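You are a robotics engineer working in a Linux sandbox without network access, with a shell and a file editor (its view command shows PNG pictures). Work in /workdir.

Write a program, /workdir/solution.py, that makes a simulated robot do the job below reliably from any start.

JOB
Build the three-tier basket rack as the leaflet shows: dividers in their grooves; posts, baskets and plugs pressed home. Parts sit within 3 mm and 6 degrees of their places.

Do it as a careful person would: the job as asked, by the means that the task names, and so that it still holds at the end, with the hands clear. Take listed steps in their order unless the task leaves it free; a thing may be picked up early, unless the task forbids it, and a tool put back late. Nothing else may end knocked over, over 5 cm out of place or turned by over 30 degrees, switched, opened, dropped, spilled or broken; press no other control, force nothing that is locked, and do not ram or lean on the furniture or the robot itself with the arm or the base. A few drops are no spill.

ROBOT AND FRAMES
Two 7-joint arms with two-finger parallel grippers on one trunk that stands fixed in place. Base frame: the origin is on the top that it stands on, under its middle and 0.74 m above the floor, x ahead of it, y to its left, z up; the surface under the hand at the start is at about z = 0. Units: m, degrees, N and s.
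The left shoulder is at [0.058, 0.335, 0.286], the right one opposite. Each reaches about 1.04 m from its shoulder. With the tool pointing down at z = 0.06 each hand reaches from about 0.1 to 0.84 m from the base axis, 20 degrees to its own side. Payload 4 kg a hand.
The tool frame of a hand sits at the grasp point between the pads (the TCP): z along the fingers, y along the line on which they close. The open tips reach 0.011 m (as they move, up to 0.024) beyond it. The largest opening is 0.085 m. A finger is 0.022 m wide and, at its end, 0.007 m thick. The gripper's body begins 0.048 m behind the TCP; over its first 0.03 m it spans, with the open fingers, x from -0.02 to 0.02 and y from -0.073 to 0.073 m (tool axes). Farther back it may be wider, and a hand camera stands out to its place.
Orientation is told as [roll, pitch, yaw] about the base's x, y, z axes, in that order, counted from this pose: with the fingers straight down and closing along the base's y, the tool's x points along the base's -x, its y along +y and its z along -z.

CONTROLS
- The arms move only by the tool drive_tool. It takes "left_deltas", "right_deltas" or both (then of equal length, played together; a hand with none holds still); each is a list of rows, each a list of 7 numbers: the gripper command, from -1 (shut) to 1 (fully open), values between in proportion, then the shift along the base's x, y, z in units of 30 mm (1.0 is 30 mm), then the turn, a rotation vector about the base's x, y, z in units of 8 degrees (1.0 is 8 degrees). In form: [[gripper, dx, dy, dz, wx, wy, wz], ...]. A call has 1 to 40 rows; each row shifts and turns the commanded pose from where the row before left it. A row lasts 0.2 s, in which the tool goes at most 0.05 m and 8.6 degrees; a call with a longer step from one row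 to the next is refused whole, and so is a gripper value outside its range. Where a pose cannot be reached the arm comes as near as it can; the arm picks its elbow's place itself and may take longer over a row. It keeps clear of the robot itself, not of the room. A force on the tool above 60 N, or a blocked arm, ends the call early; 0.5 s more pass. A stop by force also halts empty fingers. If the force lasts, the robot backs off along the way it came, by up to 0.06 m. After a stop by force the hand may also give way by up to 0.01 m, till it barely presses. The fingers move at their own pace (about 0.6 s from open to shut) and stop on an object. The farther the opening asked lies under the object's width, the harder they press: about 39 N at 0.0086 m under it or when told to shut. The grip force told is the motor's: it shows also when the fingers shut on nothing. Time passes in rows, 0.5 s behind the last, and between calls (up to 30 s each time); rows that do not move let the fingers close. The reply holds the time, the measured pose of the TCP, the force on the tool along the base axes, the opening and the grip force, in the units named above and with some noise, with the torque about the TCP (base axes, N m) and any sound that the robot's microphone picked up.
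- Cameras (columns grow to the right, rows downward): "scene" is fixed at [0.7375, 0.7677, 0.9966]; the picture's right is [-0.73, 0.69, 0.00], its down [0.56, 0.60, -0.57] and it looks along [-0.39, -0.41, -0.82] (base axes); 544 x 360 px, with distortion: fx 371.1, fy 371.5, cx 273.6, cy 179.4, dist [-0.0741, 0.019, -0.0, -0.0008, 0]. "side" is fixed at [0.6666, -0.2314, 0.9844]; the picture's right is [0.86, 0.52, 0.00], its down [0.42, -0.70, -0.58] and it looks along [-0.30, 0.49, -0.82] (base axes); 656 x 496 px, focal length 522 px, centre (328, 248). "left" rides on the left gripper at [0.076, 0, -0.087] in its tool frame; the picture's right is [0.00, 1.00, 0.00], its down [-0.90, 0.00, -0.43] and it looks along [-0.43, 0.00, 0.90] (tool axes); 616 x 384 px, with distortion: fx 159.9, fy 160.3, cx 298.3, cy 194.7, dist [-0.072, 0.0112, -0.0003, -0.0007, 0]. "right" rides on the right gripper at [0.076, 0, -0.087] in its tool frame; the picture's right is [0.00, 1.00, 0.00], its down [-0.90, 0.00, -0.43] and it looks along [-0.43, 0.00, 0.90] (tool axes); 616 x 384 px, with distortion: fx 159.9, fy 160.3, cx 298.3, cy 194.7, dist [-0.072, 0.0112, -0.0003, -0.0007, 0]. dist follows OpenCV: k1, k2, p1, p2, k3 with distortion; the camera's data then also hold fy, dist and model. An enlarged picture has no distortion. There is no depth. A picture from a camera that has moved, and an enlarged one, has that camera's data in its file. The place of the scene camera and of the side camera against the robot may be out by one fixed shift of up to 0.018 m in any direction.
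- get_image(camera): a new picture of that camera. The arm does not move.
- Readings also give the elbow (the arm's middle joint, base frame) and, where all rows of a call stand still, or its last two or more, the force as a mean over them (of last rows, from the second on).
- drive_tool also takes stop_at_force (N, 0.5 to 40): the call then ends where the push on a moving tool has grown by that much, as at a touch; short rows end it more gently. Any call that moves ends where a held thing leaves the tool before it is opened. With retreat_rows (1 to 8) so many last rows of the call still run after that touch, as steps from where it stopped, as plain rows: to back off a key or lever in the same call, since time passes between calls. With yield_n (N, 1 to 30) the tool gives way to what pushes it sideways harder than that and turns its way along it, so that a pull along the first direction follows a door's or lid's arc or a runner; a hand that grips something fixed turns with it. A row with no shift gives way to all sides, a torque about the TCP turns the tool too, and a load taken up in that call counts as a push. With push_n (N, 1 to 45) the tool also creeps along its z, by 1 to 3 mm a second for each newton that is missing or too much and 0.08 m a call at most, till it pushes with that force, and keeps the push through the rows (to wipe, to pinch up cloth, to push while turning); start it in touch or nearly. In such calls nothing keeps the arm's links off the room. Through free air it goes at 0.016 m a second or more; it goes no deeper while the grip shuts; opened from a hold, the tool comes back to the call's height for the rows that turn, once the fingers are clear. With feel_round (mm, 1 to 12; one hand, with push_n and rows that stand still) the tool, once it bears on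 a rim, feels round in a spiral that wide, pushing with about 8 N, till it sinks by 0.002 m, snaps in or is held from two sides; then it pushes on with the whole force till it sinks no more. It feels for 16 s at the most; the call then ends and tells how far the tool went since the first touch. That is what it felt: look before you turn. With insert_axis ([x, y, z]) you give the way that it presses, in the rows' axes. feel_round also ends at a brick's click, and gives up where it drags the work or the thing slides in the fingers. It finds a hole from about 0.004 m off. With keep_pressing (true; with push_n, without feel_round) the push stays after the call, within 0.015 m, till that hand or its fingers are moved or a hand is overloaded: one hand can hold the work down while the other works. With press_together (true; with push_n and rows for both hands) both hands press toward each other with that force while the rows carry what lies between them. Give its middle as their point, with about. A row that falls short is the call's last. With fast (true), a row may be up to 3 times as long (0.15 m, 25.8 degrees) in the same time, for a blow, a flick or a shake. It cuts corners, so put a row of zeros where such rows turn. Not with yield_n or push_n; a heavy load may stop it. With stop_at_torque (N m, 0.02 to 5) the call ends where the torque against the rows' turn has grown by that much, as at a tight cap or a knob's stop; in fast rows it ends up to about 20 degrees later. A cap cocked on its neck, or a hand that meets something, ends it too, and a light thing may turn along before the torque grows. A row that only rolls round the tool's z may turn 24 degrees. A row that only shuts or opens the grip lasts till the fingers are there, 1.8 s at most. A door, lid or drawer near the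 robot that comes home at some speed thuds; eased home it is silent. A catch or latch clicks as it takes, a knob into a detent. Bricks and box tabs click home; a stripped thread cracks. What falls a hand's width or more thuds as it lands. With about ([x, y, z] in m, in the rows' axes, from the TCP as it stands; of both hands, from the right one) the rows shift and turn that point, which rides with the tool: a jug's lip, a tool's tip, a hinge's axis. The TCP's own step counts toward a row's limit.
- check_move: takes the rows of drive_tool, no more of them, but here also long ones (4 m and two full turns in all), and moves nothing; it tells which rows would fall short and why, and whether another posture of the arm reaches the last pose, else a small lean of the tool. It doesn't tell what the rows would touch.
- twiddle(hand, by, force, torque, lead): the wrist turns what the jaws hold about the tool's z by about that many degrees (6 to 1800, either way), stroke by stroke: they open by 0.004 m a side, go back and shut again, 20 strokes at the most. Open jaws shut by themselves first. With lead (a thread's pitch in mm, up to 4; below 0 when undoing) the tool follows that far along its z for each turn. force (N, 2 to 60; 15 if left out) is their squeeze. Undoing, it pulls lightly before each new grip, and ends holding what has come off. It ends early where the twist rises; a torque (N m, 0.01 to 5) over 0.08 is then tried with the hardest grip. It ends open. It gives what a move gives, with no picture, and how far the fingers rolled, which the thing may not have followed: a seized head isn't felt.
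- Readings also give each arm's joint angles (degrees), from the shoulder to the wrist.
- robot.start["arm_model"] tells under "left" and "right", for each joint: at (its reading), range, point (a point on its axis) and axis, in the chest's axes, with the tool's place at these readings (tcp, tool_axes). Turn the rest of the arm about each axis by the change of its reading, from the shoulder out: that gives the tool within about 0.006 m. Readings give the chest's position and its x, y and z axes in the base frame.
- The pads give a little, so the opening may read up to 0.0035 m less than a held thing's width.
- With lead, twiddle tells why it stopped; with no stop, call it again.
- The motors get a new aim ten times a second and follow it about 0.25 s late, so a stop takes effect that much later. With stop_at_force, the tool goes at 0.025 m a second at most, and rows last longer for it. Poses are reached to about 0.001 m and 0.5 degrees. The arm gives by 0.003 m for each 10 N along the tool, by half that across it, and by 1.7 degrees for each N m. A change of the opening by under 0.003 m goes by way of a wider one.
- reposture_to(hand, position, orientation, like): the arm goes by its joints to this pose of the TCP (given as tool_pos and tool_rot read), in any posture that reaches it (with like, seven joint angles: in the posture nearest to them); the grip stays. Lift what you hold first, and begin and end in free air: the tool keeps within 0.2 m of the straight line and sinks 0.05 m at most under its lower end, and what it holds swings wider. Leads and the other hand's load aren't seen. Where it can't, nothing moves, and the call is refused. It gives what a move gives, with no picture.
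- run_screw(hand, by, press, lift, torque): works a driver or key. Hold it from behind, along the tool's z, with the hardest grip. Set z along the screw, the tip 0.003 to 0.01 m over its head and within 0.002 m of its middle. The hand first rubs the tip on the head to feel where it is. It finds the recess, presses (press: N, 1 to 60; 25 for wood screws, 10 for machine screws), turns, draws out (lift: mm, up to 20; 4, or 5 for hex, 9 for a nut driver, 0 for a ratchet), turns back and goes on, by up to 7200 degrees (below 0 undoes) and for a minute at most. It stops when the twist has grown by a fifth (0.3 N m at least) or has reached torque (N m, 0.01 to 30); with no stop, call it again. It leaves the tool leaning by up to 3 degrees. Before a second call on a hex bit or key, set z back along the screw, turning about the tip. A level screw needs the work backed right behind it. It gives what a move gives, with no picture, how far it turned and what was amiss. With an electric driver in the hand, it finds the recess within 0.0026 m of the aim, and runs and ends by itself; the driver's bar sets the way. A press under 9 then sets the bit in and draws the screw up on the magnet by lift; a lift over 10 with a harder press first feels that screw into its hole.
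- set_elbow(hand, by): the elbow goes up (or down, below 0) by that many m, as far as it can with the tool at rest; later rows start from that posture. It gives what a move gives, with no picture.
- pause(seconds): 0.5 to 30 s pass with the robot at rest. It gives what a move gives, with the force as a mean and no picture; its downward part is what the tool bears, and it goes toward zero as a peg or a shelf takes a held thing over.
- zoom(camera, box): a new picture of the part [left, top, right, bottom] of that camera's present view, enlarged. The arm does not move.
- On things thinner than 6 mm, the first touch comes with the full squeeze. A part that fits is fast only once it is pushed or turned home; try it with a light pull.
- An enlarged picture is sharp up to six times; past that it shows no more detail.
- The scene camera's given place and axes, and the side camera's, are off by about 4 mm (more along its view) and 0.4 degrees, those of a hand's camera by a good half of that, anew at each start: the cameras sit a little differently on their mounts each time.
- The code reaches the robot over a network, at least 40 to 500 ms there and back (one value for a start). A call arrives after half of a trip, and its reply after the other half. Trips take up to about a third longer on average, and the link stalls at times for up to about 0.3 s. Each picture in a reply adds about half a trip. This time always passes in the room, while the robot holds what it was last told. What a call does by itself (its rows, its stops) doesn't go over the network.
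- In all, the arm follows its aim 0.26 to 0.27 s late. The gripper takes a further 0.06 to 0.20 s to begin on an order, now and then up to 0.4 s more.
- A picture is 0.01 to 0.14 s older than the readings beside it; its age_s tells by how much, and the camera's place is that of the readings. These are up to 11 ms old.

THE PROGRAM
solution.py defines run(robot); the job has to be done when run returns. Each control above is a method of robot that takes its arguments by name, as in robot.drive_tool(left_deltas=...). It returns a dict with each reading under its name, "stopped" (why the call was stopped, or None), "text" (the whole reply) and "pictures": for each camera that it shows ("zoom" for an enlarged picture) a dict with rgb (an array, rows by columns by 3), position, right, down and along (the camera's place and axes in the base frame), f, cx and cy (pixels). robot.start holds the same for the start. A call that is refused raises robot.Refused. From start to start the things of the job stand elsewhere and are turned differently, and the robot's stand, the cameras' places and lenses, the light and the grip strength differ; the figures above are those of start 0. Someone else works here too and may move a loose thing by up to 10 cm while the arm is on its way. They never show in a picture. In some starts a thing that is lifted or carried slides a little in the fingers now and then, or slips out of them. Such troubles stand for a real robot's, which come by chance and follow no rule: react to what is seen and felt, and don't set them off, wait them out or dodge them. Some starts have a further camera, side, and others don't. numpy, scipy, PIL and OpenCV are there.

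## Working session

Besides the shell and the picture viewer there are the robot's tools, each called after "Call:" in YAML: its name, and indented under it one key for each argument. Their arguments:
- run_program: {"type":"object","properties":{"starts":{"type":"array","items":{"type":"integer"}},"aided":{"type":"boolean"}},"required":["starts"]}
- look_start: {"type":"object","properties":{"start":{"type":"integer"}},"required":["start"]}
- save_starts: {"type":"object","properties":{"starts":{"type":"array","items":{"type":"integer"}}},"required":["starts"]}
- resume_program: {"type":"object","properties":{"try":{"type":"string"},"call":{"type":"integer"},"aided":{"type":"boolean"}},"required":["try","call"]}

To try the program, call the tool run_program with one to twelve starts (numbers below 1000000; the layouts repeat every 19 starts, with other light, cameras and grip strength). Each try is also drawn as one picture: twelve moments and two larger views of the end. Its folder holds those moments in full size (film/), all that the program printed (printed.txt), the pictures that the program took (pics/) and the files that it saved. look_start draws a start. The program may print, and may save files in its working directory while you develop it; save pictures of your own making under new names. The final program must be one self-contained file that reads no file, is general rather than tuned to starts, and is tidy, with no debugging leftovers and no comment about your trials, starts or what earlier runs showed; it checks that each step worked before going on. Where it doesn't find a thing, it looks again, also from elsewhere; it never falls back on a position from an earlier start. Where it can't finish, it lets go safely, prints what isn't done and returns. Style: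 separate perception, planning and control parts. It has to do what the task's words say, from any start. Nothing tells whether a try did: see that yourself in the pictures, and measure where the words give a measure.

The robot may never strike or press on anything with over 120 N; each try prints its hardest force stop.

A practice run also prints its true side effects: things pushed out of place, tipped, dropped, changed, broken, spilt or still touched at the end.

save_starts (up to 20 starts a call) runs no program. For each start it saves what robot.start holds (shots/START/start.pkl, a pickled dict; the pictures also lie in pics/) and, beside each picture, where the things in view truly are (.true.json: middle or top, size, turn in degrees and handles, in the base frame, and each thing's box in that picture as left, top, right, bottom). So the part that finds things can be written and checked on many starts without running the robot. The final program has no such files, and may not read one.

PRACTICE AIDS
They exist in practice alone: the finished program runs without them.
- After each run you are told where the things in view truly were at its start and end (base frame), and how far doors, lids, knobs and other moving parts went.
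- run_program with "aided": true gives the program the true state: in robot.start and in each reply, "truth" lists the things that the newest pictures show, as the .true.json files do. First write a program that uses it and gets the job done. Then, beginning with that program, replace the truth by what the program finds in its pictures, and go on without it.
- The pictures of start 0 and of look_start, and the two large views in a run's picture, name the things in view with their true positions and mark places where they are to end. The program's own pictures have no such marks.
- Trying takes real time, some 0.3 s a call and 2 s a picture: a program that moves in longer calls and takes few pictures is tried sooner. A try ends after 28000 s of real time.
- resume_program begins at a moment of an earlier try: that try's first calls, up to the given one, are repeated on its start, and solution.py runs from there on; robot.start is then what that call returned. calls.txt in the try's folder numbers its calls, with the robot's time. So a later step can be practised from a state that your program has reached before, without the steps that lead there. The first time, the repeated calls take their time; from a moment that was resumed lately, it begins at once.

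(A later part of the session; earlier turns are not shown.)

```bash
cd /workdir; cat src/30_planning.py
```

```text
# ======================================================================================
# Planning: the arms' kinematics, clearances and routes
# ======================================================================================

class Linkage:
    """One arm's kinematics, for many postures at a time. Joint angles are in rad."""

    def __init__(self, start, hand):
        model = start["arm_model"][hand]
        chest = pose_of(start["chest position"], np.array(start["chest axes"]).T)
        self.zero = np.radians(model["at"])
        self.limits = np.radians(model["range"])
        self.points = transform(chest, model["point"])
        self.axes = unit(np.array(model["axis"]) @ chest[:3, :3].T)
        self.tool = chest @ pose_of(model["tcp"], Rotation.from_matrix(np.array(model["tool_axes"]).T).as_matrix())
        self.shoulder = self.points[1]

    def forward(self, q):
        """The tool's poses, and a point and the axis of each joint."""
        q = np.atleast_2d(q)
        turn, shift = np.tile(np.eye(3), (len(q), 1, 1)), np.zeros((len(q), 3))
        points, axes = np.empty((len(q), 7, 3)), np.empty((len(q), 7, 3))
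        for i in range(7):
            points[:, i], axes[:, i] = turn @ self.points[i] + shift, turn @ self.axes[i]
            cross = np.cross(np.eye(3), self.axes[i])
            angle = (q[:, i] - self.zero[i])[:, None, None]
            turn = turn @ (np.eye(3) + np.sin(angle) * cross + (1 - np.cos(angle)) * (cross @ cross))
            shift = points[:, i] - turn @ self.points[i]
        poses = np.tile(np.eye(4), (len(q), 1, 1))
        poses[:, :3, :3], poses[:, :3, 3] = turn @ self.tool[:3, :3], turn @ self.tool[:3, 3] + shift
        return poses, points, axes

    def _first_guess(self, goals):
        q = np.tile(np.sign(self.zero[3]) * np.radians([0, 15, 0, 95, 0, 70, 0]), (len(goals), 1))
        _, points, _ = self.forward(q[:1])
        ahead = points[0, 5] - self.shoulder
        wrists = goals[:, :3, 3] - 0.31 * goals[:, :3, 2] - self.shoulder
        swing = np.arctan2(wrists[:, 1], wrists[:, 0]) - np.arctan2(ahead[1], ahead[0])
        q[:, 0] = _wrapped(swing * np.sign(self.axes[0, 2]))
        poses, _, axes = self.forward(q)
        have, want = poses[:, :3, 1], goals[:, :3, 1]
        q[:, 6] = np.arctan2((np.cross(have, want) * axes[:, 6]).sum(1), (have * want).sum(1))
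        return q

    def solve(self, goals, near=None):
        """Elbow-up postures for the poses, and how far (rad) each stays inside the joints' limits."""
        goals = np.reshape(goals, (-1, 4, 4))
        q = self._first_guess(goals) if near is None else np.broadcast_to(near, (len(goals), 7)).copy()
        free, open_ = [0, 1, 3, 4, 5, 6], np.arange(len(goals))
        for _ in range(40):
            poses, points, axes = self.forward(q[open_])
            twist = Rotation.from_matrix(goals[open_, :3, :3] @ poses[:, :3, :3].transpose(0, 2, 1)).as_rotvec()
            error = np.hstack([goals[open_, :3, 3] - poses[:, :3, 3], 0.3 * twist])
            jacobian = np.concatenate([np.cross(axes, poses[:, None, :3, 3] - points), 0.3 * axes], 2)[:, free]
            normal = jacobian @ jacobian.transpose(0, 2, 1) + 1e-5 * np.eye(6)
            step = np.linalg.solve(normal, jacobian @ error[..., None])[..., 0]
            step *= np.minimum(1, 0.35 / np.maximum(np.abs(step).max(1, keepdims=True), 1e-9))
            q[np.ix_(open_, free)] += step
            open_ = open_[np.linalg.norm(error, axis=1) > 1e-4]
            if not len(open_):
                break
        if near is None:
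            q = _wrapped(q)
        slack = np.minimum(q - self.limits[:, 0], self.limits[:, 1] - q)
        slack[:, 3] = np.minimum(slack[:, 3], np.abs(q[:, 3]) - np.radians(15))
        slack[:, 5] = np.minimum(slack[:, 5], np.sign(self.zero[3]) * q[:, 5] - np.radians(5))
        slack = slack.min(1)
        slack[open_] = -1.0
        return q, slack


def _wrapped(angles):
    return (angles + np.pi) % (2 * np.pi) - np.pi


CAMERA_PLACE = (0.076, 0, -0.087)


def tip_length(opening):
    """How far the finger tips reach beyond the TCP."""
    return float(np.interp(opening, (0, 0.02, 0.042, 0.064, 0.085), (0.024, 0.024, 0.022, 0.018, 0.011)))


def finger_balls(opening):
    half, tip = opening / 2, tip_length(opening)
    side = [(0.0065, half + 0.0045, tip - 0.004, 0.0045), (0.005, half + 0.007, tip - 0.014, 0.007),
            (0.005, half + 0.007, tip - 0.026, 0.007), (0.005, half + 0.010, tip - 0.036, 0.009)]
    return np.array([(i * x, j * y, z, r) for x, y, z, r in side for i in (-1, 1) for j in (-1, 1)])


def finger_corners(opening):
    """The corners of each finger."""
    half, tip = opening / 2, tip_length(opening)
    profile = [(half, tip), (half + 0.007, tip), (half + 0.014, tip - 0.008), (half, tip - 0.038), (half + 0.020, tip - 0.038)]
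    return [np.array([(x, side * y, z) for x in (-0.011, 0.011) for y, z in profile]) for side in (-1, 1)]


def hand_screens(opening):
    """The corners of what a hand hides in pictures: its fingers, and the links behind them."""
    links = lattice((-0.02, 0.02), np.array([-1, 1]) * (opening / 2 + 0.031), (tip_length(opening) - 0.040, -0.06))
    return [finger + 0.0015 * UP for finger in finger_corners(opening)] + [links]


def palm_balls(opening):
    half, tip, knuckle = opening / 2, tip_length(opening), 0.048 + 0.15 * opening
    side = [(0.006, half + 0.017, tip - 0.049, 0.014), (0.006, (half + 0.017 + knuckle) / 2, tip - 0.070, 0.014),
            (0.006, knuckle, tip - 0.092, 0.015)]
    links = [(i * x, j * y, z, r) for x, y, z, r in side for i in (-1, 1) for j in (-1, 1)]
    body = [(0, -0.016, -0.070, 0.023), (0, 0.016, -0.070, 0.023), (0, 0, -0.098, 0.038), (0, 0, -0.125, 0.042),
            (-0.043, 0, -0.102, 0.024), (0.080, 0, -0.100, 0.027), (0.050, 0, -0.110, 0.020),
            (0.058, -0.028, -0.155, 0.024), (0.058, 0, -0.155, 0.024), (0.058, 0.028, -0.155, 0.024)]
    wrist = [(0, 0, z, 0.046) for z in (-0.16, -0.20, -0.24, -0.28)]
    return np.array(links + body + wrist)


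def arm_balls(points):
    """Balls along the upper arm and the forearm, from the joints' points of many postures."""
    shoulder, elbow, wrist = points[:, 1, None], points[:, 3, None], points[:, 5, None]
    upper = shoulder + np.linspace(0.07, 1, 14)[:, None] * (elbow - shoulder)
    fore = elbow + np.linspace(0.12, 1, 8)[:, None] * (wrist - elbow)
    return np.concatenate([upper, fore], 1), np.r_[[0.050] * 13, 0.062, [0.048] * 7, 0.056]


class Obstacles:
    """Rounded boxes, each a pose with half sizes and a rounding."""

    def __init__(self, boxes):
        self.turns = np.array([pose[:3, :3] for pose, _, _ in boxes])
        self.middles = np.array([pose[:3, 3] for pose, _, _ in boxes])
        self.halves = np.array([half for _, half, _ in boxes], float)
        self.roundings = np.array([rounding for _, _, rounding in boxes], float)

    def clearance(self, centres, radii, most=0.06):
        """The least gap of each set of balls; centres has the shape (sets, balls, 3)."""
        gaps = np.full(len(centres), most)
        reach = np.abs(self.turns) @ self.halves[..., None]
        reach = reach[..., 0] + (self.roundings + radii.max() + most)[:, None]
        close = ((centres.min(1) < (self.middles + reach)[:, None]) & (centres.max(1) > (self.middles - reach)[:, None])).all(2)
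        for i in np.flatnonzero(close.any(1)):
            out = np.abs((centres[close[i]] - self.middles[i]) @ self.turns[i]) - self.halves[i]
            distance = np.linalg.norm(np.maximum(out, 0), axis=2) + np.minimum(out.max(2), 0)
            gaps[close[i]] = np.minimum(gaps[close[i]], (distance - radii).min(1) - self.roundings[i])
        return gaps


def boxes_of(part):
    return [(part.pose @ pose_of(middle), half, rounding) for middle, half, rounding in SOLIDS[part.kind]]


@dataclass
class Hold:
    """A way to hold a part: the tool's pose in the part's frame, the opening to come with and the one to expect.
    With some the finger tips first feel for the surface; some serve only to pass the part to the other hand."""
    pose: np.ndarray
    opening: float
    width: float
    cost: float
    feels: bool = False
    passing: bool = False


@dataclass
class Load:
    """A held part, its pose in the tool frame, its hold, and how often there was cause to doubt that pose."""
    part: Part
    pose: np.ndarray
    hold: Hold
    doubts: int = 0


class Workshop:
    """What is known to stand in the room, and the places where parts stood before they were taken."""

    def __init__(self):
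        self.ground = Part("ground", pose_of(BOARD * UP), fitted=True)
        self.parts = [self.ground]
        self.fixtures = list(ROOM)
        self.vacant = []

    def add(self, part):
        """Adds a part that stands as it was laid out, with what it stands on."""
        self.parts.append(part)
        if part.colour == "blue":
            self.parts += [Part("leg", part.pose @ pose_of(socket), fitted=True) for socket in SOCKETS]
            self.fixtures += [(shifted(pose, part.pose[:3, 3]), half, rounding) for pose, half, rounding in ROUND_KIT]
        elif part.kind in ("post", "divider"):
            self.parts.append(Part(f"{part.kind} holder", part.pose, fitted=True))

    def missing(self, kind):
        return COUNT[kind] - sum(part.kind == kind for part in self.parts)

    def loose(self, kind, colour=""):
        return [part for part in self.parts if (part.kind, part.colour) == (kind, colour) and not part.fitted]

    def in_turn(self, kind, colour):
        """The loose parts in the order in which to take them: one that was just found, then row by row from the rack
        outward, so that none is carried over another."""
        return sorted(self.loose(kind, colour), key=lambda part: (
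            not (part.examined or part.fallen), np.abs(part.pose[:2, 3] - self.middle[:2]) @ (5, 1)))

    def stands(self, kind):
        """The vacant places where such a part can stand."""
        return [place for place in self.vacant if place.kind == kind and lean_of(place.pose) < 2]

    def basket(self, colour):
        return next((part for part in self.parts if part.colour == colour), None)

    @property
    def open_baskets(self):
        """The baskets that can be looked into: the loose ones, and the uppermost of the rack."""
        baskets = [part for part in self.parts if part.kind == "basket"]
        uppermost = max((part for part in baskets if part.fitted), key=lambda part: part.pose[2, 3])
        return [part for part in baskets if part is uppermost or not part.fitted]

    @property
    def bulky(self):
        """The known parts that could be taken for others, or hide them."""
        return [part for part in self.parts if part.kind in (*COUNT, "leg")]

    @property
    def middle(self):
        return self.basket("blue").pose[:3, 3]

    def is_free(self, place):
        return not any(part.kind in ("post", "divider", "plug", "leg") for part in self.near(place, 0.001))

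    def near(self, place, distance):
        """The parts that come within the distance of a place."""
        ball = np.reshape(place, (1, 1, 3))
        return [part for part in self.parts if Obstacles(boxes_of(part)).clearance(ball, np.zeros(1), 0.1)[0] < distance]


@dataclass
class Trip:
    """The terms of a route: the hand's opening and load, the gap to keep, and how far ahead the tool may swing."""
    opening: float
    load: Load
    margin: float
    farthest: float = np.inf


@dataclass
class Planner:
    """Finds postures and routes for one arm that keep clear of the room and of the other arm.
    shunned holds the tool poses with which a step has failed."""
    linkage: Linkage
    workshop: Workshop
    other_arm: list = ()
    other_parked: list = ()
    shunned: list = field(default_factory=list)

    def alone(self):
        """The planner as it will be once the other arm is parked."""
        return replace(self, other_arm=self.other_parked)

    def body(self, q, opening):
        """The arm and its hand as obstacles for the other arm."""
        poses, points, _ = self.linkage.forward(q)
        centres, radii = arm_balls(points)
        hand = np.vstack([finger_balls(opening), palm_balls(opening)])
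        balls = zip([*centres[0], *transform(poses[0], hand[:, :3])], [*radii + 0.015, *hand[:, 3]])
        return [(pose_of(centre), (0, 0, 0), radius) for centre, radius in balls] + [self._column()]

    def _column(self):
        x, y, z = self.linkage.shoulder
        return pose_of((x, y, z / 2)), (0, 0, z / 2), 0.056

    def _obstacles(self, without, extra=()):
        boxes = [box for part in self.workshop.parts if part not in without for box in boxes_of(part)]
        return Obstacles([*boxes, *self.workshop.fixtures, *self.other_arm, *extra])

    def clearance(self, q, opening, load=None, touching=(), fingers=True):
        """The least gap for each posture. The fingers and the load may come near the parts in touching."""
        poses, points, _ = self.linkage.forward(q)
        held = [load.part] if load else []

        def gaps(balls, without):
            centres = balls[:, :3] @ poses[:, :3, :3].transpose(0, 2, 1) + poses[:, None, :3, 3]
            upper, radii = arm_balls(points)
            to_arm = np.linalg.norm(centres[:, :, None] - upper[:, None, :10:2], axis=3) - radii[0]
            return np.minimum(self._obstacles(without, [self._column()]).clearance(centres, balls[:, 3]),
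                              (to_arm.min(2) - balls[:, 3]).min(1))

        least = np.minimum(self._obstacles(held).clearance(*arm_balls(points)) + 0.004, gaps(palm_balls(opening), held))
        if fingers:
            least = np.minimum(least, gaps(finger_balls(opening), held + list(touching)))
        if load:
            balls = BALLS[load.part.kind].copy()
            balls[:, :3] = transform(load.pose, balls[:, :3])
            least = np.minimum(least, gaps(balls, held + list(touching)))
        return least

    def has_sight(self, poses, target):
        """For each tool pose, whether no part stands between the hand's camera and the target."""
        eyes = (poses @ np.r_[CAMERA_PLACE, 1])[:, None, :3]
        beside = [self.workshop.ground] + self.workshop.near(target, 0.012)
        rays = eyes + np.linspace(0, 0.92, 40)[:, None] * (target - eyes)
        return self._obstacles(beside).clearance(rays, np.full(40, 0.008), 0.01) > 0

    def _stations(self, q, sideways):
        """Postures above, beyond and beside the tool's place at q."""
        pose = self.linkage.forward(q)[0][0]
        outward = unit((pose[:3, 3] - self.linkage.shoulder) * (1, 1, 0))
        shifts = [0 * outward, 0.08 * outward, 0.18 * outward, (0.12, 0, 0)] + [by * np.cross(UP, outward) for by in sideways]
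        goals = [shifted(pose, rise * UP + shift) for rise in (0, 0.05, 0.11, 0.19, 0.29, 0.40) for shift in shifts
                 if (rise or np.any(shift)) and pose[2, 3] + rise < 0.62]
< truncated lines 307-323 >
...      if load:
            trips.insert(0, Trip(opening, load, 0.022, max(*self.linkage.forward(ends)[0][:, 0, 3] + 0.02, self.workshop.middle[0] + 0.15)))
        if self._leg_is_clear(start, goal, self.clearance(ends, opening, load), trips[0]):
            return [goal]
        for trip, sideways in itertools.product(trips, ((), (-0.2, -0.08, 0.08, 0.2))):
            route = self._search(np.vstack([ends] + [self._stations(q, sideways) for q in ends]), trip)
            if route:
                return route
        return None

    def _search(self, nodes, trip):
        """The cheapest clear way through the postures, from the first to the second. A load is kept low."""
        gaps, places = self.clearance(nodes, trip.opening, trip.load), self.linkage.forward(nodes)[0][:, :3, 3]
        usable = {1, *np.flatnonzero((gaps > trip.margin) & (places[:, 0] < trip.farthest))}
        steps = np.abs(nodes[:, None] - nodes[None])
        cost = steps.max(2) + 0.15 * steps.sum(2) + 0.3 + (1.5 * places[:, 2] if trip.load else 0)
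        queue, settled = [(0.0, 0.0, (0,))], set()
        while queue:
            _, so_far, path = heapq.heappop(queue)
            at = path[-1]
            if at in settled or (at and not self._leg_is_clear(nodes[path[-2]], nodes[at], gaps[[path[-2], at]], trip)):
                continue
            if at == 1:
                return [nodes[i] for i in path[1:]]
            settled.add(at)
            for i in usable - settled:
                heapq.heappush(queue, (so_far + cost[at, i] + (cost[i, 1] if i != 1 else 0), so_far + cost[at, i], path + (i,)))
        return None

    def shun_cost(self, goals):
        """A cost for tool poses close to those with which a step has failed."""
        costs = np.zeros(len(goals))
        for pose in self.shunned:
            alike = (np.einsum("nij,ij->n", goals[:, :3, :3], pose[:3, :3]) - 1) / 2 > np.cos(np.radians(40))
            costs += 3.0 * (alike & (np.linalg.norm(goals[:, :3, 3] - pose[:3, 3], axis=1) < 0.025))
        return costs

    def rate_approaches(self, goals, retreats, opening, load=None, touching=(), final_opening=None):
        """For tool poses that are reached in a straight line from goal + retreat: the postures at the
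        line's start and a margin (m), below 0 where the line is out of reach or not clear."""
        goals = np.asarray(goals)
        retreats = np.broadcast_to(retreats, (len(goals), 3))
        postures, slack = self.linkage.solve(shifted(goals, retreats))
        margin = np.full(len(goals), 0.03)
        q = postures.copy()
        for share in (1.0, 0.0, 0.33, 0.66):
            alive = np.flatnonzero((slack > np.radians(2.5)) & (margin > 0))
            if not len(alive):
                break
            q[alive], here = self.linkage.solve(shifted(goals[alive], share * retreats[alive]), near=postures[alive])
            slack[alive] = np.minimum(slack[alive], here)
            near = [self.workshop.ground, *touching] if share < 1 else ()
            margin[alive] = np.minimum(margin[alive], self.clearance(q[alive], opening, load, near))
            if final_opening is not None:
                margin[alive] = np.minimum(margin[alive], self.clearance(q[alive], final_opening, load, near))
        return postures, np.minimum(margin, (np.degrees(slack) - 2.5) * 0.002)


def by_corner(corner, pitch, width):
    """The tool pose with this pitch at which the fingers' lowest edge lies at the corner."""
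    return tool_pose(corner, 0, pitch) @ pose_of((0.011 * np.sign(pitch), 0, -tip_length(width)))


def by_end(depth, pitch, width):
    """The tool pose with this pitch at which the fingers reach so far down from a short part's upper end."""
    return by_corner((0.006 * np.sign(pitch) * np.cos(np.radians(2 * pitch)), 0, -depth), pitch, width)


PITCHES = (0, -10, 10, -18, 18, -25, 25, -32, 32, -40, 40)


def upright_holds(kind):
    if kind == "post":
        return [Hold(tool_pose((0, 0, -0.021), 0, pitch), 0.031, 0.017, abs(pitch + 6) / 25) for pitch in PITCHES]
    if kind == "divider":
        return [Hold(tool_pose((0, 0, -0.001), 0, pitch), 0.022, 0.0025, abs(pitch) / 25) for pitch in PITCHES]
    if kind == "plug":
        return [Hold(by_end(0.0108, pitch, 0.020), opening, 0.020, abs(pitch) / 12 + (0.040 - opening) / 0.006)
                for opening in (0.040, 0.030) for pitch in PITCHES]
    return [Hold(tool_pose((0, 0.0660, -0.010), yaw, pitch), 0.044, 0.0245, abs(pitch) / 12)
            for yaw in (0, 180) for pitch in PITCHES[:7]]


def fallen_holds(kind):
    """A lying part is held with the finger tips down at the surface, one that leans or stands on its head by an end
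    or edge. A post can be taken aslant at its top, so that a turn stands it up; all other holds leave the part's top
    free for the other hand."""
    def aslant(radius, along, slant):
        corner = (radius - 0.0012, 0, along - radius * np.sin(np.radians(2 * slant)))
        return tool_pose(corner, 0, -slant) @ pose_of((0.011 * np.sign(90 - slant), 0, -tip_length(2 * radius)))

    def across(side, roll, pitch):
        depth = 0.001 + 0.018 * abs(np.sin(np.radians(roll)))
        return pose_of((0.045, 0, -0.031), turned("x", 90 * side + roll)) @ by_end(depth, pitch, 0.036)

    def passing(pose, width, cost=0.0, feels=True):
        return Hold(pose, width + 0.014, width, 2.0 + cost, feels, True)

    holds = []
    if kind == "post":
        holds += [Hold(aslant(POST_RADIUS, along, slant), 0.031, 0.017, abs(slant - 40) / 25 - 40 * (along + 0.018), True)
                  for along in (-0.018, -0.036) for slant in (40, 28, 55)]
        holds += [passing(aslant(POST_RADIUS, along, slant), 0.017, abs(slant - 90) / 40)
                  for along in (-0.066, -0.078, -0.090) for slant in (90, 65, 115, 140)]
    elif kind == "plug":
        holds += [passing(aslant(PLUG_RADIUS, along, slant), 0.0132, abs(slant - 90) / 12)
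                  for along, slant in ((-0.026, 90), (-0.0135, 72), (-0.0405, 103))]
        holds += [passing(pose_of(-PLUG_HEIGHT * UP, turned("y", 180)) @ by_end(0.009, pitch, 0.013), 0.0132, abs(pitch) / 12, False)
                  for pitch in PITCHES]
    elif kind == "divider":
        holds += [passing(across(side, roll, pitch), 0.036 * np.cos(np.radians(roll)), (abs(roll) + abs(pitch)) / 15)
                  for side in (-1, 1) for roll, pitch in ((0, 0), (0, -22), (0, 22), (-10, 0), (10, 0), (-20, 0), (20, 0), (-30, 0), (30, 0))]
        holds += [passing(tool_pose((x, 0, -0.031), 0, pitch) @ pose_of(-tip_length(0) * UP), 0.0025, 0.5, False)
                  for x, pitch in [(0.042, pitch) for pitch in range(0, 211, 30)] + [(0.015, 150), (0.015, 180), (0.015, 210)]]
    return holds + [replace(hold, pose=hold.pose @ level_pose((0, 0, 0), 180)) for hold in holds]


HOVER = {"post": 0.072, "divider": 0.072, "plug": 0.050, "basket": 0.065}


def margin_cost(margins):
    return np.where(margins > 0.0015, 4.0 * np.maximum(1 - margins / 0.016, 0) ** 2 + 1.5 * (1 - margins / 0.03) ** 2, np.inf)


def rate_seats(planner, load, seats):
    """Every way to set a load into one of the seats: the part's poses, the postures above them and their costs."""
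    kind = load.part.kind
    poses = np.concatenate([seat @ symmetries_of(kind) for seat in seats])
    receivers = [part for part in planner.workshop.parts if part.fitted]
    postures, margins = planner.alone().rate_approaches(
        poses @ inverse(load.pose), HOVER[kind] * UP, load.hold.width, load, receivers, load.hold.opening)
    return poses, postures, margin_cost(margins)


def plan_seat(planner, posture, load, seats):
    """The cheapest way to one of the seats: which seat, the part's pose in it and the posture above it; or None."""
    poses, postures, costs = rate_seats(planner, load, seats)
    costs = costs + 0.4 * np.abs(postures - posture).max(1) + planner.shun_cost(poses @ inverse(load.pose))
    i = np.argmin(costs)
    return (i * len(seats) // len(poses), poses[i], postures[i]) if np.isfinite(costs[i]) else None


@dataclass
class Grasp:
    """How an arm takes a part: the turn that suits the part's frame to the hold, and whence the tool comes."""
    part: Part
    hold: Hold
    turn: np.ndarray
    retreat: np.ndarray
    posture: np.ndarray
    cost: float

    @property
    def pose(self):
        return self.part.pose @ self.turn @ self.hold.pose


def _ways_out(goals, part, offered):
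    """Whence the tool comes to each of its poses at a part: from behind it, or from above, in the plane of the pads."""
    if offered:
        return -0.05 * goals[:, :3, 2]
    return HOVER[part.kind] * unit(UP - goals[:, :3, 1] * goals[:, 2, 1, None])


def _spares_surface(goals, part, hold):
    """At which of the tool's poses the fingers reach no lower than the part does."""
    fingers = np.vstack(finger_corners(hold.opening) + finger_corners(hold.width))
    return (goals[:, 2, :3] @ fingers.T).min(1) + goals[:, 2, 3] > corners_of(part.kind, part.pose)[:, 2].min() - 0.001


def plan_grasp(planner, posture, part, seats, offered=False):
    """The cheapest grasp with which this arm can also set the part into one of the seats, or pass it on; or None.
    An offered part is one that the other hand holds out."""
    touching = [part] + [other for other in planner.workshop.parts if other.kind == f"{part.kind} holder" and not part.fallen]
    best = None
    for hold in upright_holds(part.kind) + (fallen_holds(part.kind) if lean_of(part.pose) > 12 and not offered else []):
        turns = symmetries_of(part.kind)
        turns = turns[offered | _spares_surface(part.pose @ turns @ hold.pose, part, hold)]
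        if not len(turns) or (best and best.cost < hold.cost + 1.0):
            continue
        goals = part.pose @ turns @ hold.pose
        retreats = _ways_out(goals, part, offered)
        postures, margins = planner.rate_approaches(shifted(goals, 0.008 * hold.feels * UP), retreats, hold.opening, None, touching)
        costs = (hold.cost + margin_cost(margins) + 0.3 * np.abs(postures - posture).max(1) + planner.shun_cost(goals)
                 + 2.0 * ~planner.has_sight(shifted(goals, retreats), part.pose[:3, 3]))
        if np.isfinite(costs).any() and not hold.passing:
            _, at_seats, seat_costs = rate_seats(planner, Load(part, inverse(hold.pose), hold), seats)
            costs += (seat_costs + 0.4 * np.abs(postures[:, None] - at_seats).max(2)).min(1)
        i = np.argmin(costs)
        if costs[i] < (best.cost if best else np.inf):
            best = Grasp(part, hold, turns[i], retreats[i], postures[i], costs[i])
    return best


MEETING_PLACES = ((0.40, 0.0, 0.30), (0.42, 0.12, 0.27), (0.40, -0.10, 0.30))


def plan_offer(giver, taker, giver_posture, taker_posture, load, seats):
    """A tool pose and posture in which one hand holds out its load so that the other can take it to a seat; or None."""
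    kind = load.part.kind
    poses = np.array([pose_of(place, turn) for place in MEETING_PLACES for turn in Rotation.random(700, random_state=0).as_matrix()])
    gives = poses @ inverse(load.pose)
    postures, slack = giver.linkage.solve(gives)
    good = np.flatnonzero(slack > 0.15)
    good = good[giver.clearance(postures[good], load.hold.opening, load) > 0.025]
    takes = poses[good, None] @ symmetries_of(kind)[::1 if kind == "divider" else 6] @ upright_holds(kind)[0].pose
    ease = taker.linkage.solve(takes)[1].reshape(takes.shape[:2]).max(1)
    facing = (gives[good] - takes[:, 0])[:, :3, 2] @ unit(taker.linkage.shoulder - giver.linkage.shoulder)
    merits = np.minimum(np.minimum(slack[good], ease), 0.5) + 0.2 * facing - giver.shun_cost(gives[good])
    workshop = copy(taker.workshop)
    for i in good[np.argsort(-merits)[:12]]:
        offered = replace(load.part, pose=poses[i])
        workshop.parts = [offered if part is load.part else part for part in taker.workshop.parts]
        planner = replace(taker, workshop=workshop, other_arm=giver.body(postures[i], load.hold.opening))
        if plan_grasp(planner, taker_posture, offered, seats, True) and giver.route(giver_posture, postures[i], load.hold.width, load):
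            return gives[i], postures[i]
    return None


def plan_press(planner, posture, place, retreat, touching):
    """The cheapest way to bring a shut finger's tip down on a place: cost, tool pose and posture above it; or None."""
    options = lattice(range(0, 360, 30), (0, -12, 12, -24, 24))
    goals = np.array([level_pose(place, yaw) @ by_corner((0, 0.0035, 0), pitch, 0) for yaw, pitch in options])
    postures, margins = planner.rate_approaches(goals, retreat, 0.0, None, touching)
    costs = np.abs(options[:, 1]) / 24 + margin_cost(margins) + 0.5 * np.abs(postures - posture).max(1)
    i = np.argmin(costs)
    return (costs[i], goals[i], postures[i]) if np.isfinite(costs[i]) else None


def search_pattern(kind, seat, doubts):
    """Level offsets at which to feel for a seat: the aim itself and, the more it is in doubt, places round it."""
    if kind == "divider":
        return [across * seat[:3, 1] for across in (0, 0.002, -0.002, 0.004, -0.004)[:1 + 2 * doubts]]
    rings = [(0, 0)] + [(0.0032, angle) for angle in (0, 180, 60, 240, 120, 300)] + [(0.0056, angle) for angle in range(30, 360, 60)]
    return [turned("z", angle) @ (radius, 0, 0) for radius, angle in rings[:1 if kind == "basket" else 1 + 6 * doubts]]


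def plan_look(planner, posture, lens, target, distance, slant, bearing, opening, load=None, wrist=None):
    """A clear tool pose and posture from which the camera has the target ahead of the fingers, or None.

    The camera stands about so far from the target, slant degrees off the vertical, toward the bearing
    (degrees from +x; None leaves it free). wrist is the angle wished for the last joint."""
    options = []
    for yaw, extra, more, off in itertools.product(range(0, 360, 20), (0, 0.05, 0.11), (0, 14, 28), (0, 17)):
        tool = tool_pose((0, 0, 0), yaw, 25 - off - slant - more)
        sight = tool[:3, :3] @ turned("y", off) @ lens[:3, 2]
        aside = 0 if bearing is None else abs((yaw - bearing) % 360 - 180)
        options.append((shifted(tool, target - (distance + extra) * sight - tool[:3, :3] @ lens[:3, 3]),
                        extra / 0.06 + more / 14 + aside / 20 + abs(25 - off - slant - more) / 60 + 1.5 * (off == 0)))
    poses, costs = map(np.array, zip(*[option for option in options if option[1] < 7]))
    postures, slack = planner.linkage.solve(poses)
    costs = costs + 0.5 * np.abs(postures - posture).max(1) + np.where(slack > 0.06, 0, np.inf)
    costs += 3.0 * ~planner.has_sight(poses, target)
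    if wrist is not None:
        costs += np.abs(np.degrees(postures[:, 6]) - wrist) / 20
    for batch in np.array_split(np.argsort(costs), 12):
        good = batch[(planner.clearance(postures[batch], opening, load) > 0.028) & np.isfinite(costs[batch])]
        if len(good):
            return poses[good[0]], postures[good[0]]
    return None
```

```bash
cd /workdir; sed -n 300,326p src/30_planning.py; cat src/40_control.py
```

```text
    def _stations(self, q, sideways):
        """Postures above, beyond and beside the tool's place at q."""
        pose = self.linkage.forward(q)[0][0]
        outward = unit((pose[:3, 3] - self.linkage.shoulder) * (1, 1, 0))
        shifts = [0 * outward, 0.08 * outward, 0.18 * outward, (0.12, 0, 0)] + [by * np.cross(UP, outward) for by in sideways]
        goals = [shifted(pose, rise * UP + shift) for rise in (0, 0.05, 0.11, 0.19, 0.29, 0.40) for shift in shifts
                 if (rise or np.any(shift)) and pose[2, 3] + rise < 0.62]
        postures, slack = self.linkage.solve(np.array(goals), near=q)
        return postures[slack > 0.02]

    def _leg_is_clear(self, a, b, ends, trip):
        share = np.linspace(0, 1, 2 + int(np.degrees(np.abs(b - a)[:6].sum() + np.abs(b - a)[6] / 3) / 2.0))
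        postures = a + share[:, None] * (b - a)
        places = self.linkage.forward(postures)[0][:, :3, 3]
        from_a, from_b = (np.linalg.norm(places - places[i], axis=1) for i in (0, -1))
        needed = np.minimum(trip.margin, np.minimum(ends[0] + 0.1 * from_a, ends[1] + 0.1 * from_b) - 0.002)
        return places[:, 0].max() < trip.farthest and all(
            (self.clearance(postures[some], trip.opening, trip.load) >= needed[some]).all() for some in (slice(None, None, 5), slice(None)))

    def route(self, start, goal, opening, load=None):
        """Postures to pass from start to goal, the goal included, or None. If it can, a load stays over the work."""
        ends = np.array([start, goal])
        trips = [Trip(opening, load, 0.022), Trip(opening, load, 0.012)]
        if load:
            trips.insert(0, Trip(opening, load, 0.022, max(*self.linkage.forward(ends)[0][:, 0, 3] + 0.02, self.workshop.middle[0] + 0.15)))
        if self._leg_is_clear(start, goal, self.clearance(ends, opening, load), trips[0]):
            return [goal]
# ======================================================================================
# Control: the arms' moves, with what they felt and heard
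# ======================================================================================

class Link:
    """Calls the robot, keeps its latest readings and counts the snaps that it heard."""

    def __init__(self, robot):
        self.robot, self.readings = robot, dict(robot.start)
        self.snaps, self.checks = 0, []

    def call(self, control, **arguments):
        try:
            reply = getattr(self.robot, control)(**arguments)
        except self.robot.Refused as refusal:
            raise Refusal(f"{control} was refused: {refusal}") from refusal
        self.readings.update(reply)
        self.snaps += sum(line.count("snap") for line in reply["text"].splitlines() if "heard" in line)
        for check in self.checks:
            check()
        return reply


class Arm:
    """One arm with its gripper."""

    SHIFT_UNIT, TURN_UNIT = 0.030, 8.0
    OPENINGS, COMMANDS = (0, 0.013, 0.021, 0.030, 0.042, 0.064, 0.085), (-1, -0.7, -0.5, -0.3, 0, 0.5, 1)

    def __init__(self, link, hand, workshop):
        self.link, self.hand = link, hand
        self.linkage = Linkage(link.readings, hand)
        self.planner = Planner(self.linkage, workshop)
        self.command = 1.0
        self.load = None
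        link.checks.append(self._check_load)

    def _reading(self, name):
        return np.array(self.link.readings[f"{self.hand}_{name}"], float)

    @property
    def pose(self):
        roll, pitch, yaw = self._reading("tool_rot")
        return tool_pose(self._reading("tool_pos"), yaw, pitch, roll)

    @property
    def posture(self):
        return np.radians(self._reading("joint angles"))

    @property
    def opening(self):
        return float(self._reading("grip_width"))

    @property
    def force(self):
        return self._reading("contact_force")

    @property
    def load_pose(self):
        return self.pose @ self.load.pose

    def _check_load(self):
        """Keeps a held part's pose up to date, and opens the hand when the part is gone."""
        if self.load:
            part, hold, before = self.load.part, self.load.hold, self.load.part.pose[:3, 3]
            part.pose = self.load_pose
            if self.opening < 0.4 * hold.width:
                self.load = None
                self.set_opening(hold.opening)
                raise Lost(part, "slipped from the fingers", (before + 2 * part.pose[:3, 3]) / 3)

    def correct_load(self, pose):
        self.load.pose, self.load.part.pose = inverse(self.pose) @ pose, pose

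    def hide_in(self, view):
        for screen in hand_screens(self.opening):
            view.hide(transform(self.pose, screen))

    def _drive(self, steps, **options):
        rows = [[self.command, *map(float, step[:3] / self.SHIFT_UNIT), *map(float, step[3:] / self.TURN_UNIT)]
                for step in np.asarray(steps, float)]
        return self.link.call("drive_tool", **{f"{self.hand}_deltas": rows}, **options)

    def set_opening(self, opening):
        command = float(np.interp(opening, self.OPENINGS, self.COMMANDS))
        if command != self.command:
            self.command = command
            self._drive(np.zeros((1, 6)))

    def _reposture(self, pose, posture):
        angles = Rotation.from_matrix(pose[:3, :3] @ FINGERS_DOWN).as_euler("xyz", degrees=True)
        reply = self.link.call("reposture_to", hand=self.hand, position=pose[:3, 3].tolist(),
                               orientation=angles.tolist(), like=np.degrees(posture).tolist())
        if reply["stopped"]:
            self.hold_still()
            raise Trouble(f"the {self.hand} arm was stopped: {reply['stopped']}")

    def _swing(self, pose, posture, halvings=4):
        """Goes by the joints to a pose; in shorter stages where the robot refuses to."""
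        try:
            self._reposture(pose, posture)
        except Refusal:
            if not halvings:
                raise
            halfway = (self.posture + posture) / 2
            self._swing(self.linkage.forward(halfway)[0][0], halfway, halvings - 1)
            self._swing(pose, posture, halvings - 1)

    def _posture_for(self, pose):
        (posture,), (slack,) = self.linkage.solve(pose, near=self.posture)
        if slack <= 0:
            raise Trouble(f"a pose is out of the {self.hand} arm's reach")
        return posture

    def move_to(self, pose, within=0.001):
        """Goes to a pose close by, and again if it ends farther off than wished."""
        for _ in range(3):
            try:
                self._reposture(pose, self._posture_for(pose))
            except Refusal:
                self.glide((pose - self.pose)[:3, 3])
            if np.linalg.norm((self.pose - pose)[:2, 3]) < within:
                break

    def travel(self, pose, posture=None):
        """Goes to the pose by a clear route."""
        here, posture = self.posture, self._posture_for(pose) if posture is None else posture
        route = self.planner.route(here, posture, self.opening, self.load)
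        if route is None:
            raise Trouble(f"the {self.hand} arm has no clear route")
        stops = []
        for station in route:
            pieces = 1 + int(np.degrees(np.abs(station - here)[:6].max()) / 55)
            stops += [here + (station - here) * (i + 1) / pieces for i in range(pieces)]
            here = station
        for stop in stops[:-1]:
            self._swing(self.linkage.forward(stop)[0][0], stop)
        self._swing(pose, posture)

    def glide(self, shift, step=0.010, **options):
        """Moves the tool in a straight line; tells whether it was stopped."""
        rows = int(np.clip(np.ceil(np.linalg.norm(shift) / step), 1, 40))
        return bool(self._drive(np.tile(np.r_[shift, 0, 0, 0] / rows, (rows, 1)), **options)["stopped"])

    def probe(self, shift, force):
        """Moves slowly in a straight line until the push has grown by the force; tells whether it did."""
        return self.glide(shift, 0.004, stop_at_force=force)

    def push_down(self, force, steps=np.zeros((6, 6))):
        self._drive(steps, push_n=force, insert_axis=[0.0, 0.0, -1.0])

    def rub(self, radius, force):
        """Pushes down while the tool goes out to a level circle, once round it and back."""
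        circle = [radius * turned("z", angle)[:, 0] for angle in range(0, 361, 36)]
        places = np.vstack([np.zeros(3), circle, np.zeros((2, 3))])
        self.push_down(force, np.pad(np.diff(places, axis=0), ((0, 0), (0, 3))))

    def hold_still(self):
        """Lets a moment pass, in which fingers that have lost their part shut."""
        self._drive(np.zeros((3, 6)))


class Camera:
    """A hand's camera. It takes enlarged pictures, which have no distortion."""

    def __init__(self, link, arm):
        self.link, self.arm = link, arm
        picture = link.readings["pictures"][arm.hand]
        self.mount = np.zeros(6)
        self.whole = View(picture, self.mount)
        self.distortion = picture.get("dist", (0, 0))[:2]
        self.lens = inverse(arm.pose) @ self.whole.told

    def view(self, points, least=1.6):
        """A picture, enlarged at least so many times, of the part of the view that holds the points."""
        local = transform(inverse(nudged(self.arm.pose @ self.lens, self.mount)), points)
        rays = np.clip(local[:, :2] / np.maximum(local[:, 2:], 0.01), -1.4, 1.4)
        square = (rays ** 2).sum(1, keepdims=True)
        pixels = rays * (1 + self.distortion[0] * square + self.distortion[1] * square ** 2) * self.whole.focal + self.whole.centre
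        size = self.whole.size * np.clip((np.ptp(pixels, axis=0) / self.whole.size).max(), 1 / 6, 1 / least)
        corner = np.clip((pixels.min(0) + pixels.max(0) - size) / 2, 0, self.whole.size - size)
        reply = self.link.call("zoom", camera=self.arm.hand, box=[int(side) for side in (*corner, *(corner + size))])
        view = View(reply["pictures"]["zoom"], self.mount)
        self.arm.hide_in(view)
        return view


class Station:
    """Both arms. One works at a time, while the other waits out of its way."""

    PARKED = {"left": tool_pose((0.37, 0.68, 0.36), -140), "right": tool_pose((0.33, -0.33, 0.38), -140)}

    def __init__(self, robot, workshop):
        self.link = Link(robot)
        self.arms = {hand: Arm(self.link, hand, workshop) for hand in HANDS}
        self.cameras = {hand: Camera(self.link, self.arms[hand]) for hand in HANDS}
        self.parked = {hand: self.arms[hand].linkage.solve(self.PARKED[hand])[0][0] for hand in HANDS}
        for hand in HANDS:
            self.other(hand).planner.other_parked = self.arms[hand].planner.body(self.parked[hand], 0.085)

    def other(self, hand):
        return self.arms[HANDS[1 - HANDS.index(hand)]]

    def mind(self, hand):
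        """Gives the arm, with its planner told where the other one is."""
        other = self.other(hand)
        self.arms[hand].planner.other_arm = other.planner.body(other.posture, other.opening)
        return self.arms[hand]

    def is_parked(self, hand):
        return bool(gap_between(self.arms[hand].pose, self.PARKED[hand]) < 0.02)

    def park(self, hand):
        if not self.is_parked(hand):
            self.mind(hand).travel(self.PARKED[hand], self.parked[hand])

    def use(self, hand):
        self.park(self.other(hand).hand)
        return self.mind(hand)

    def look(self, hand, points, distance, slant=15, bearing=None, wrist=None, least=1.6):
        """Moves the hand's camera to face the points, and takes their picture; None where it can't."""
        arm, camera = self.mind(hand), self.cameras[hand]
        plan = plan_look(arm.planner, arm.posture, camera.lens, np.mean(points, 0), distance, slant, bearing,
                         arm.opening, arm.load, wrist)
        if plan is None or arm.planner.route(arm.posture, plan[1], arm.opening, arm.load) is None:
            return None
        arm.travel(*plan)
        return camera.view(points, least)
```

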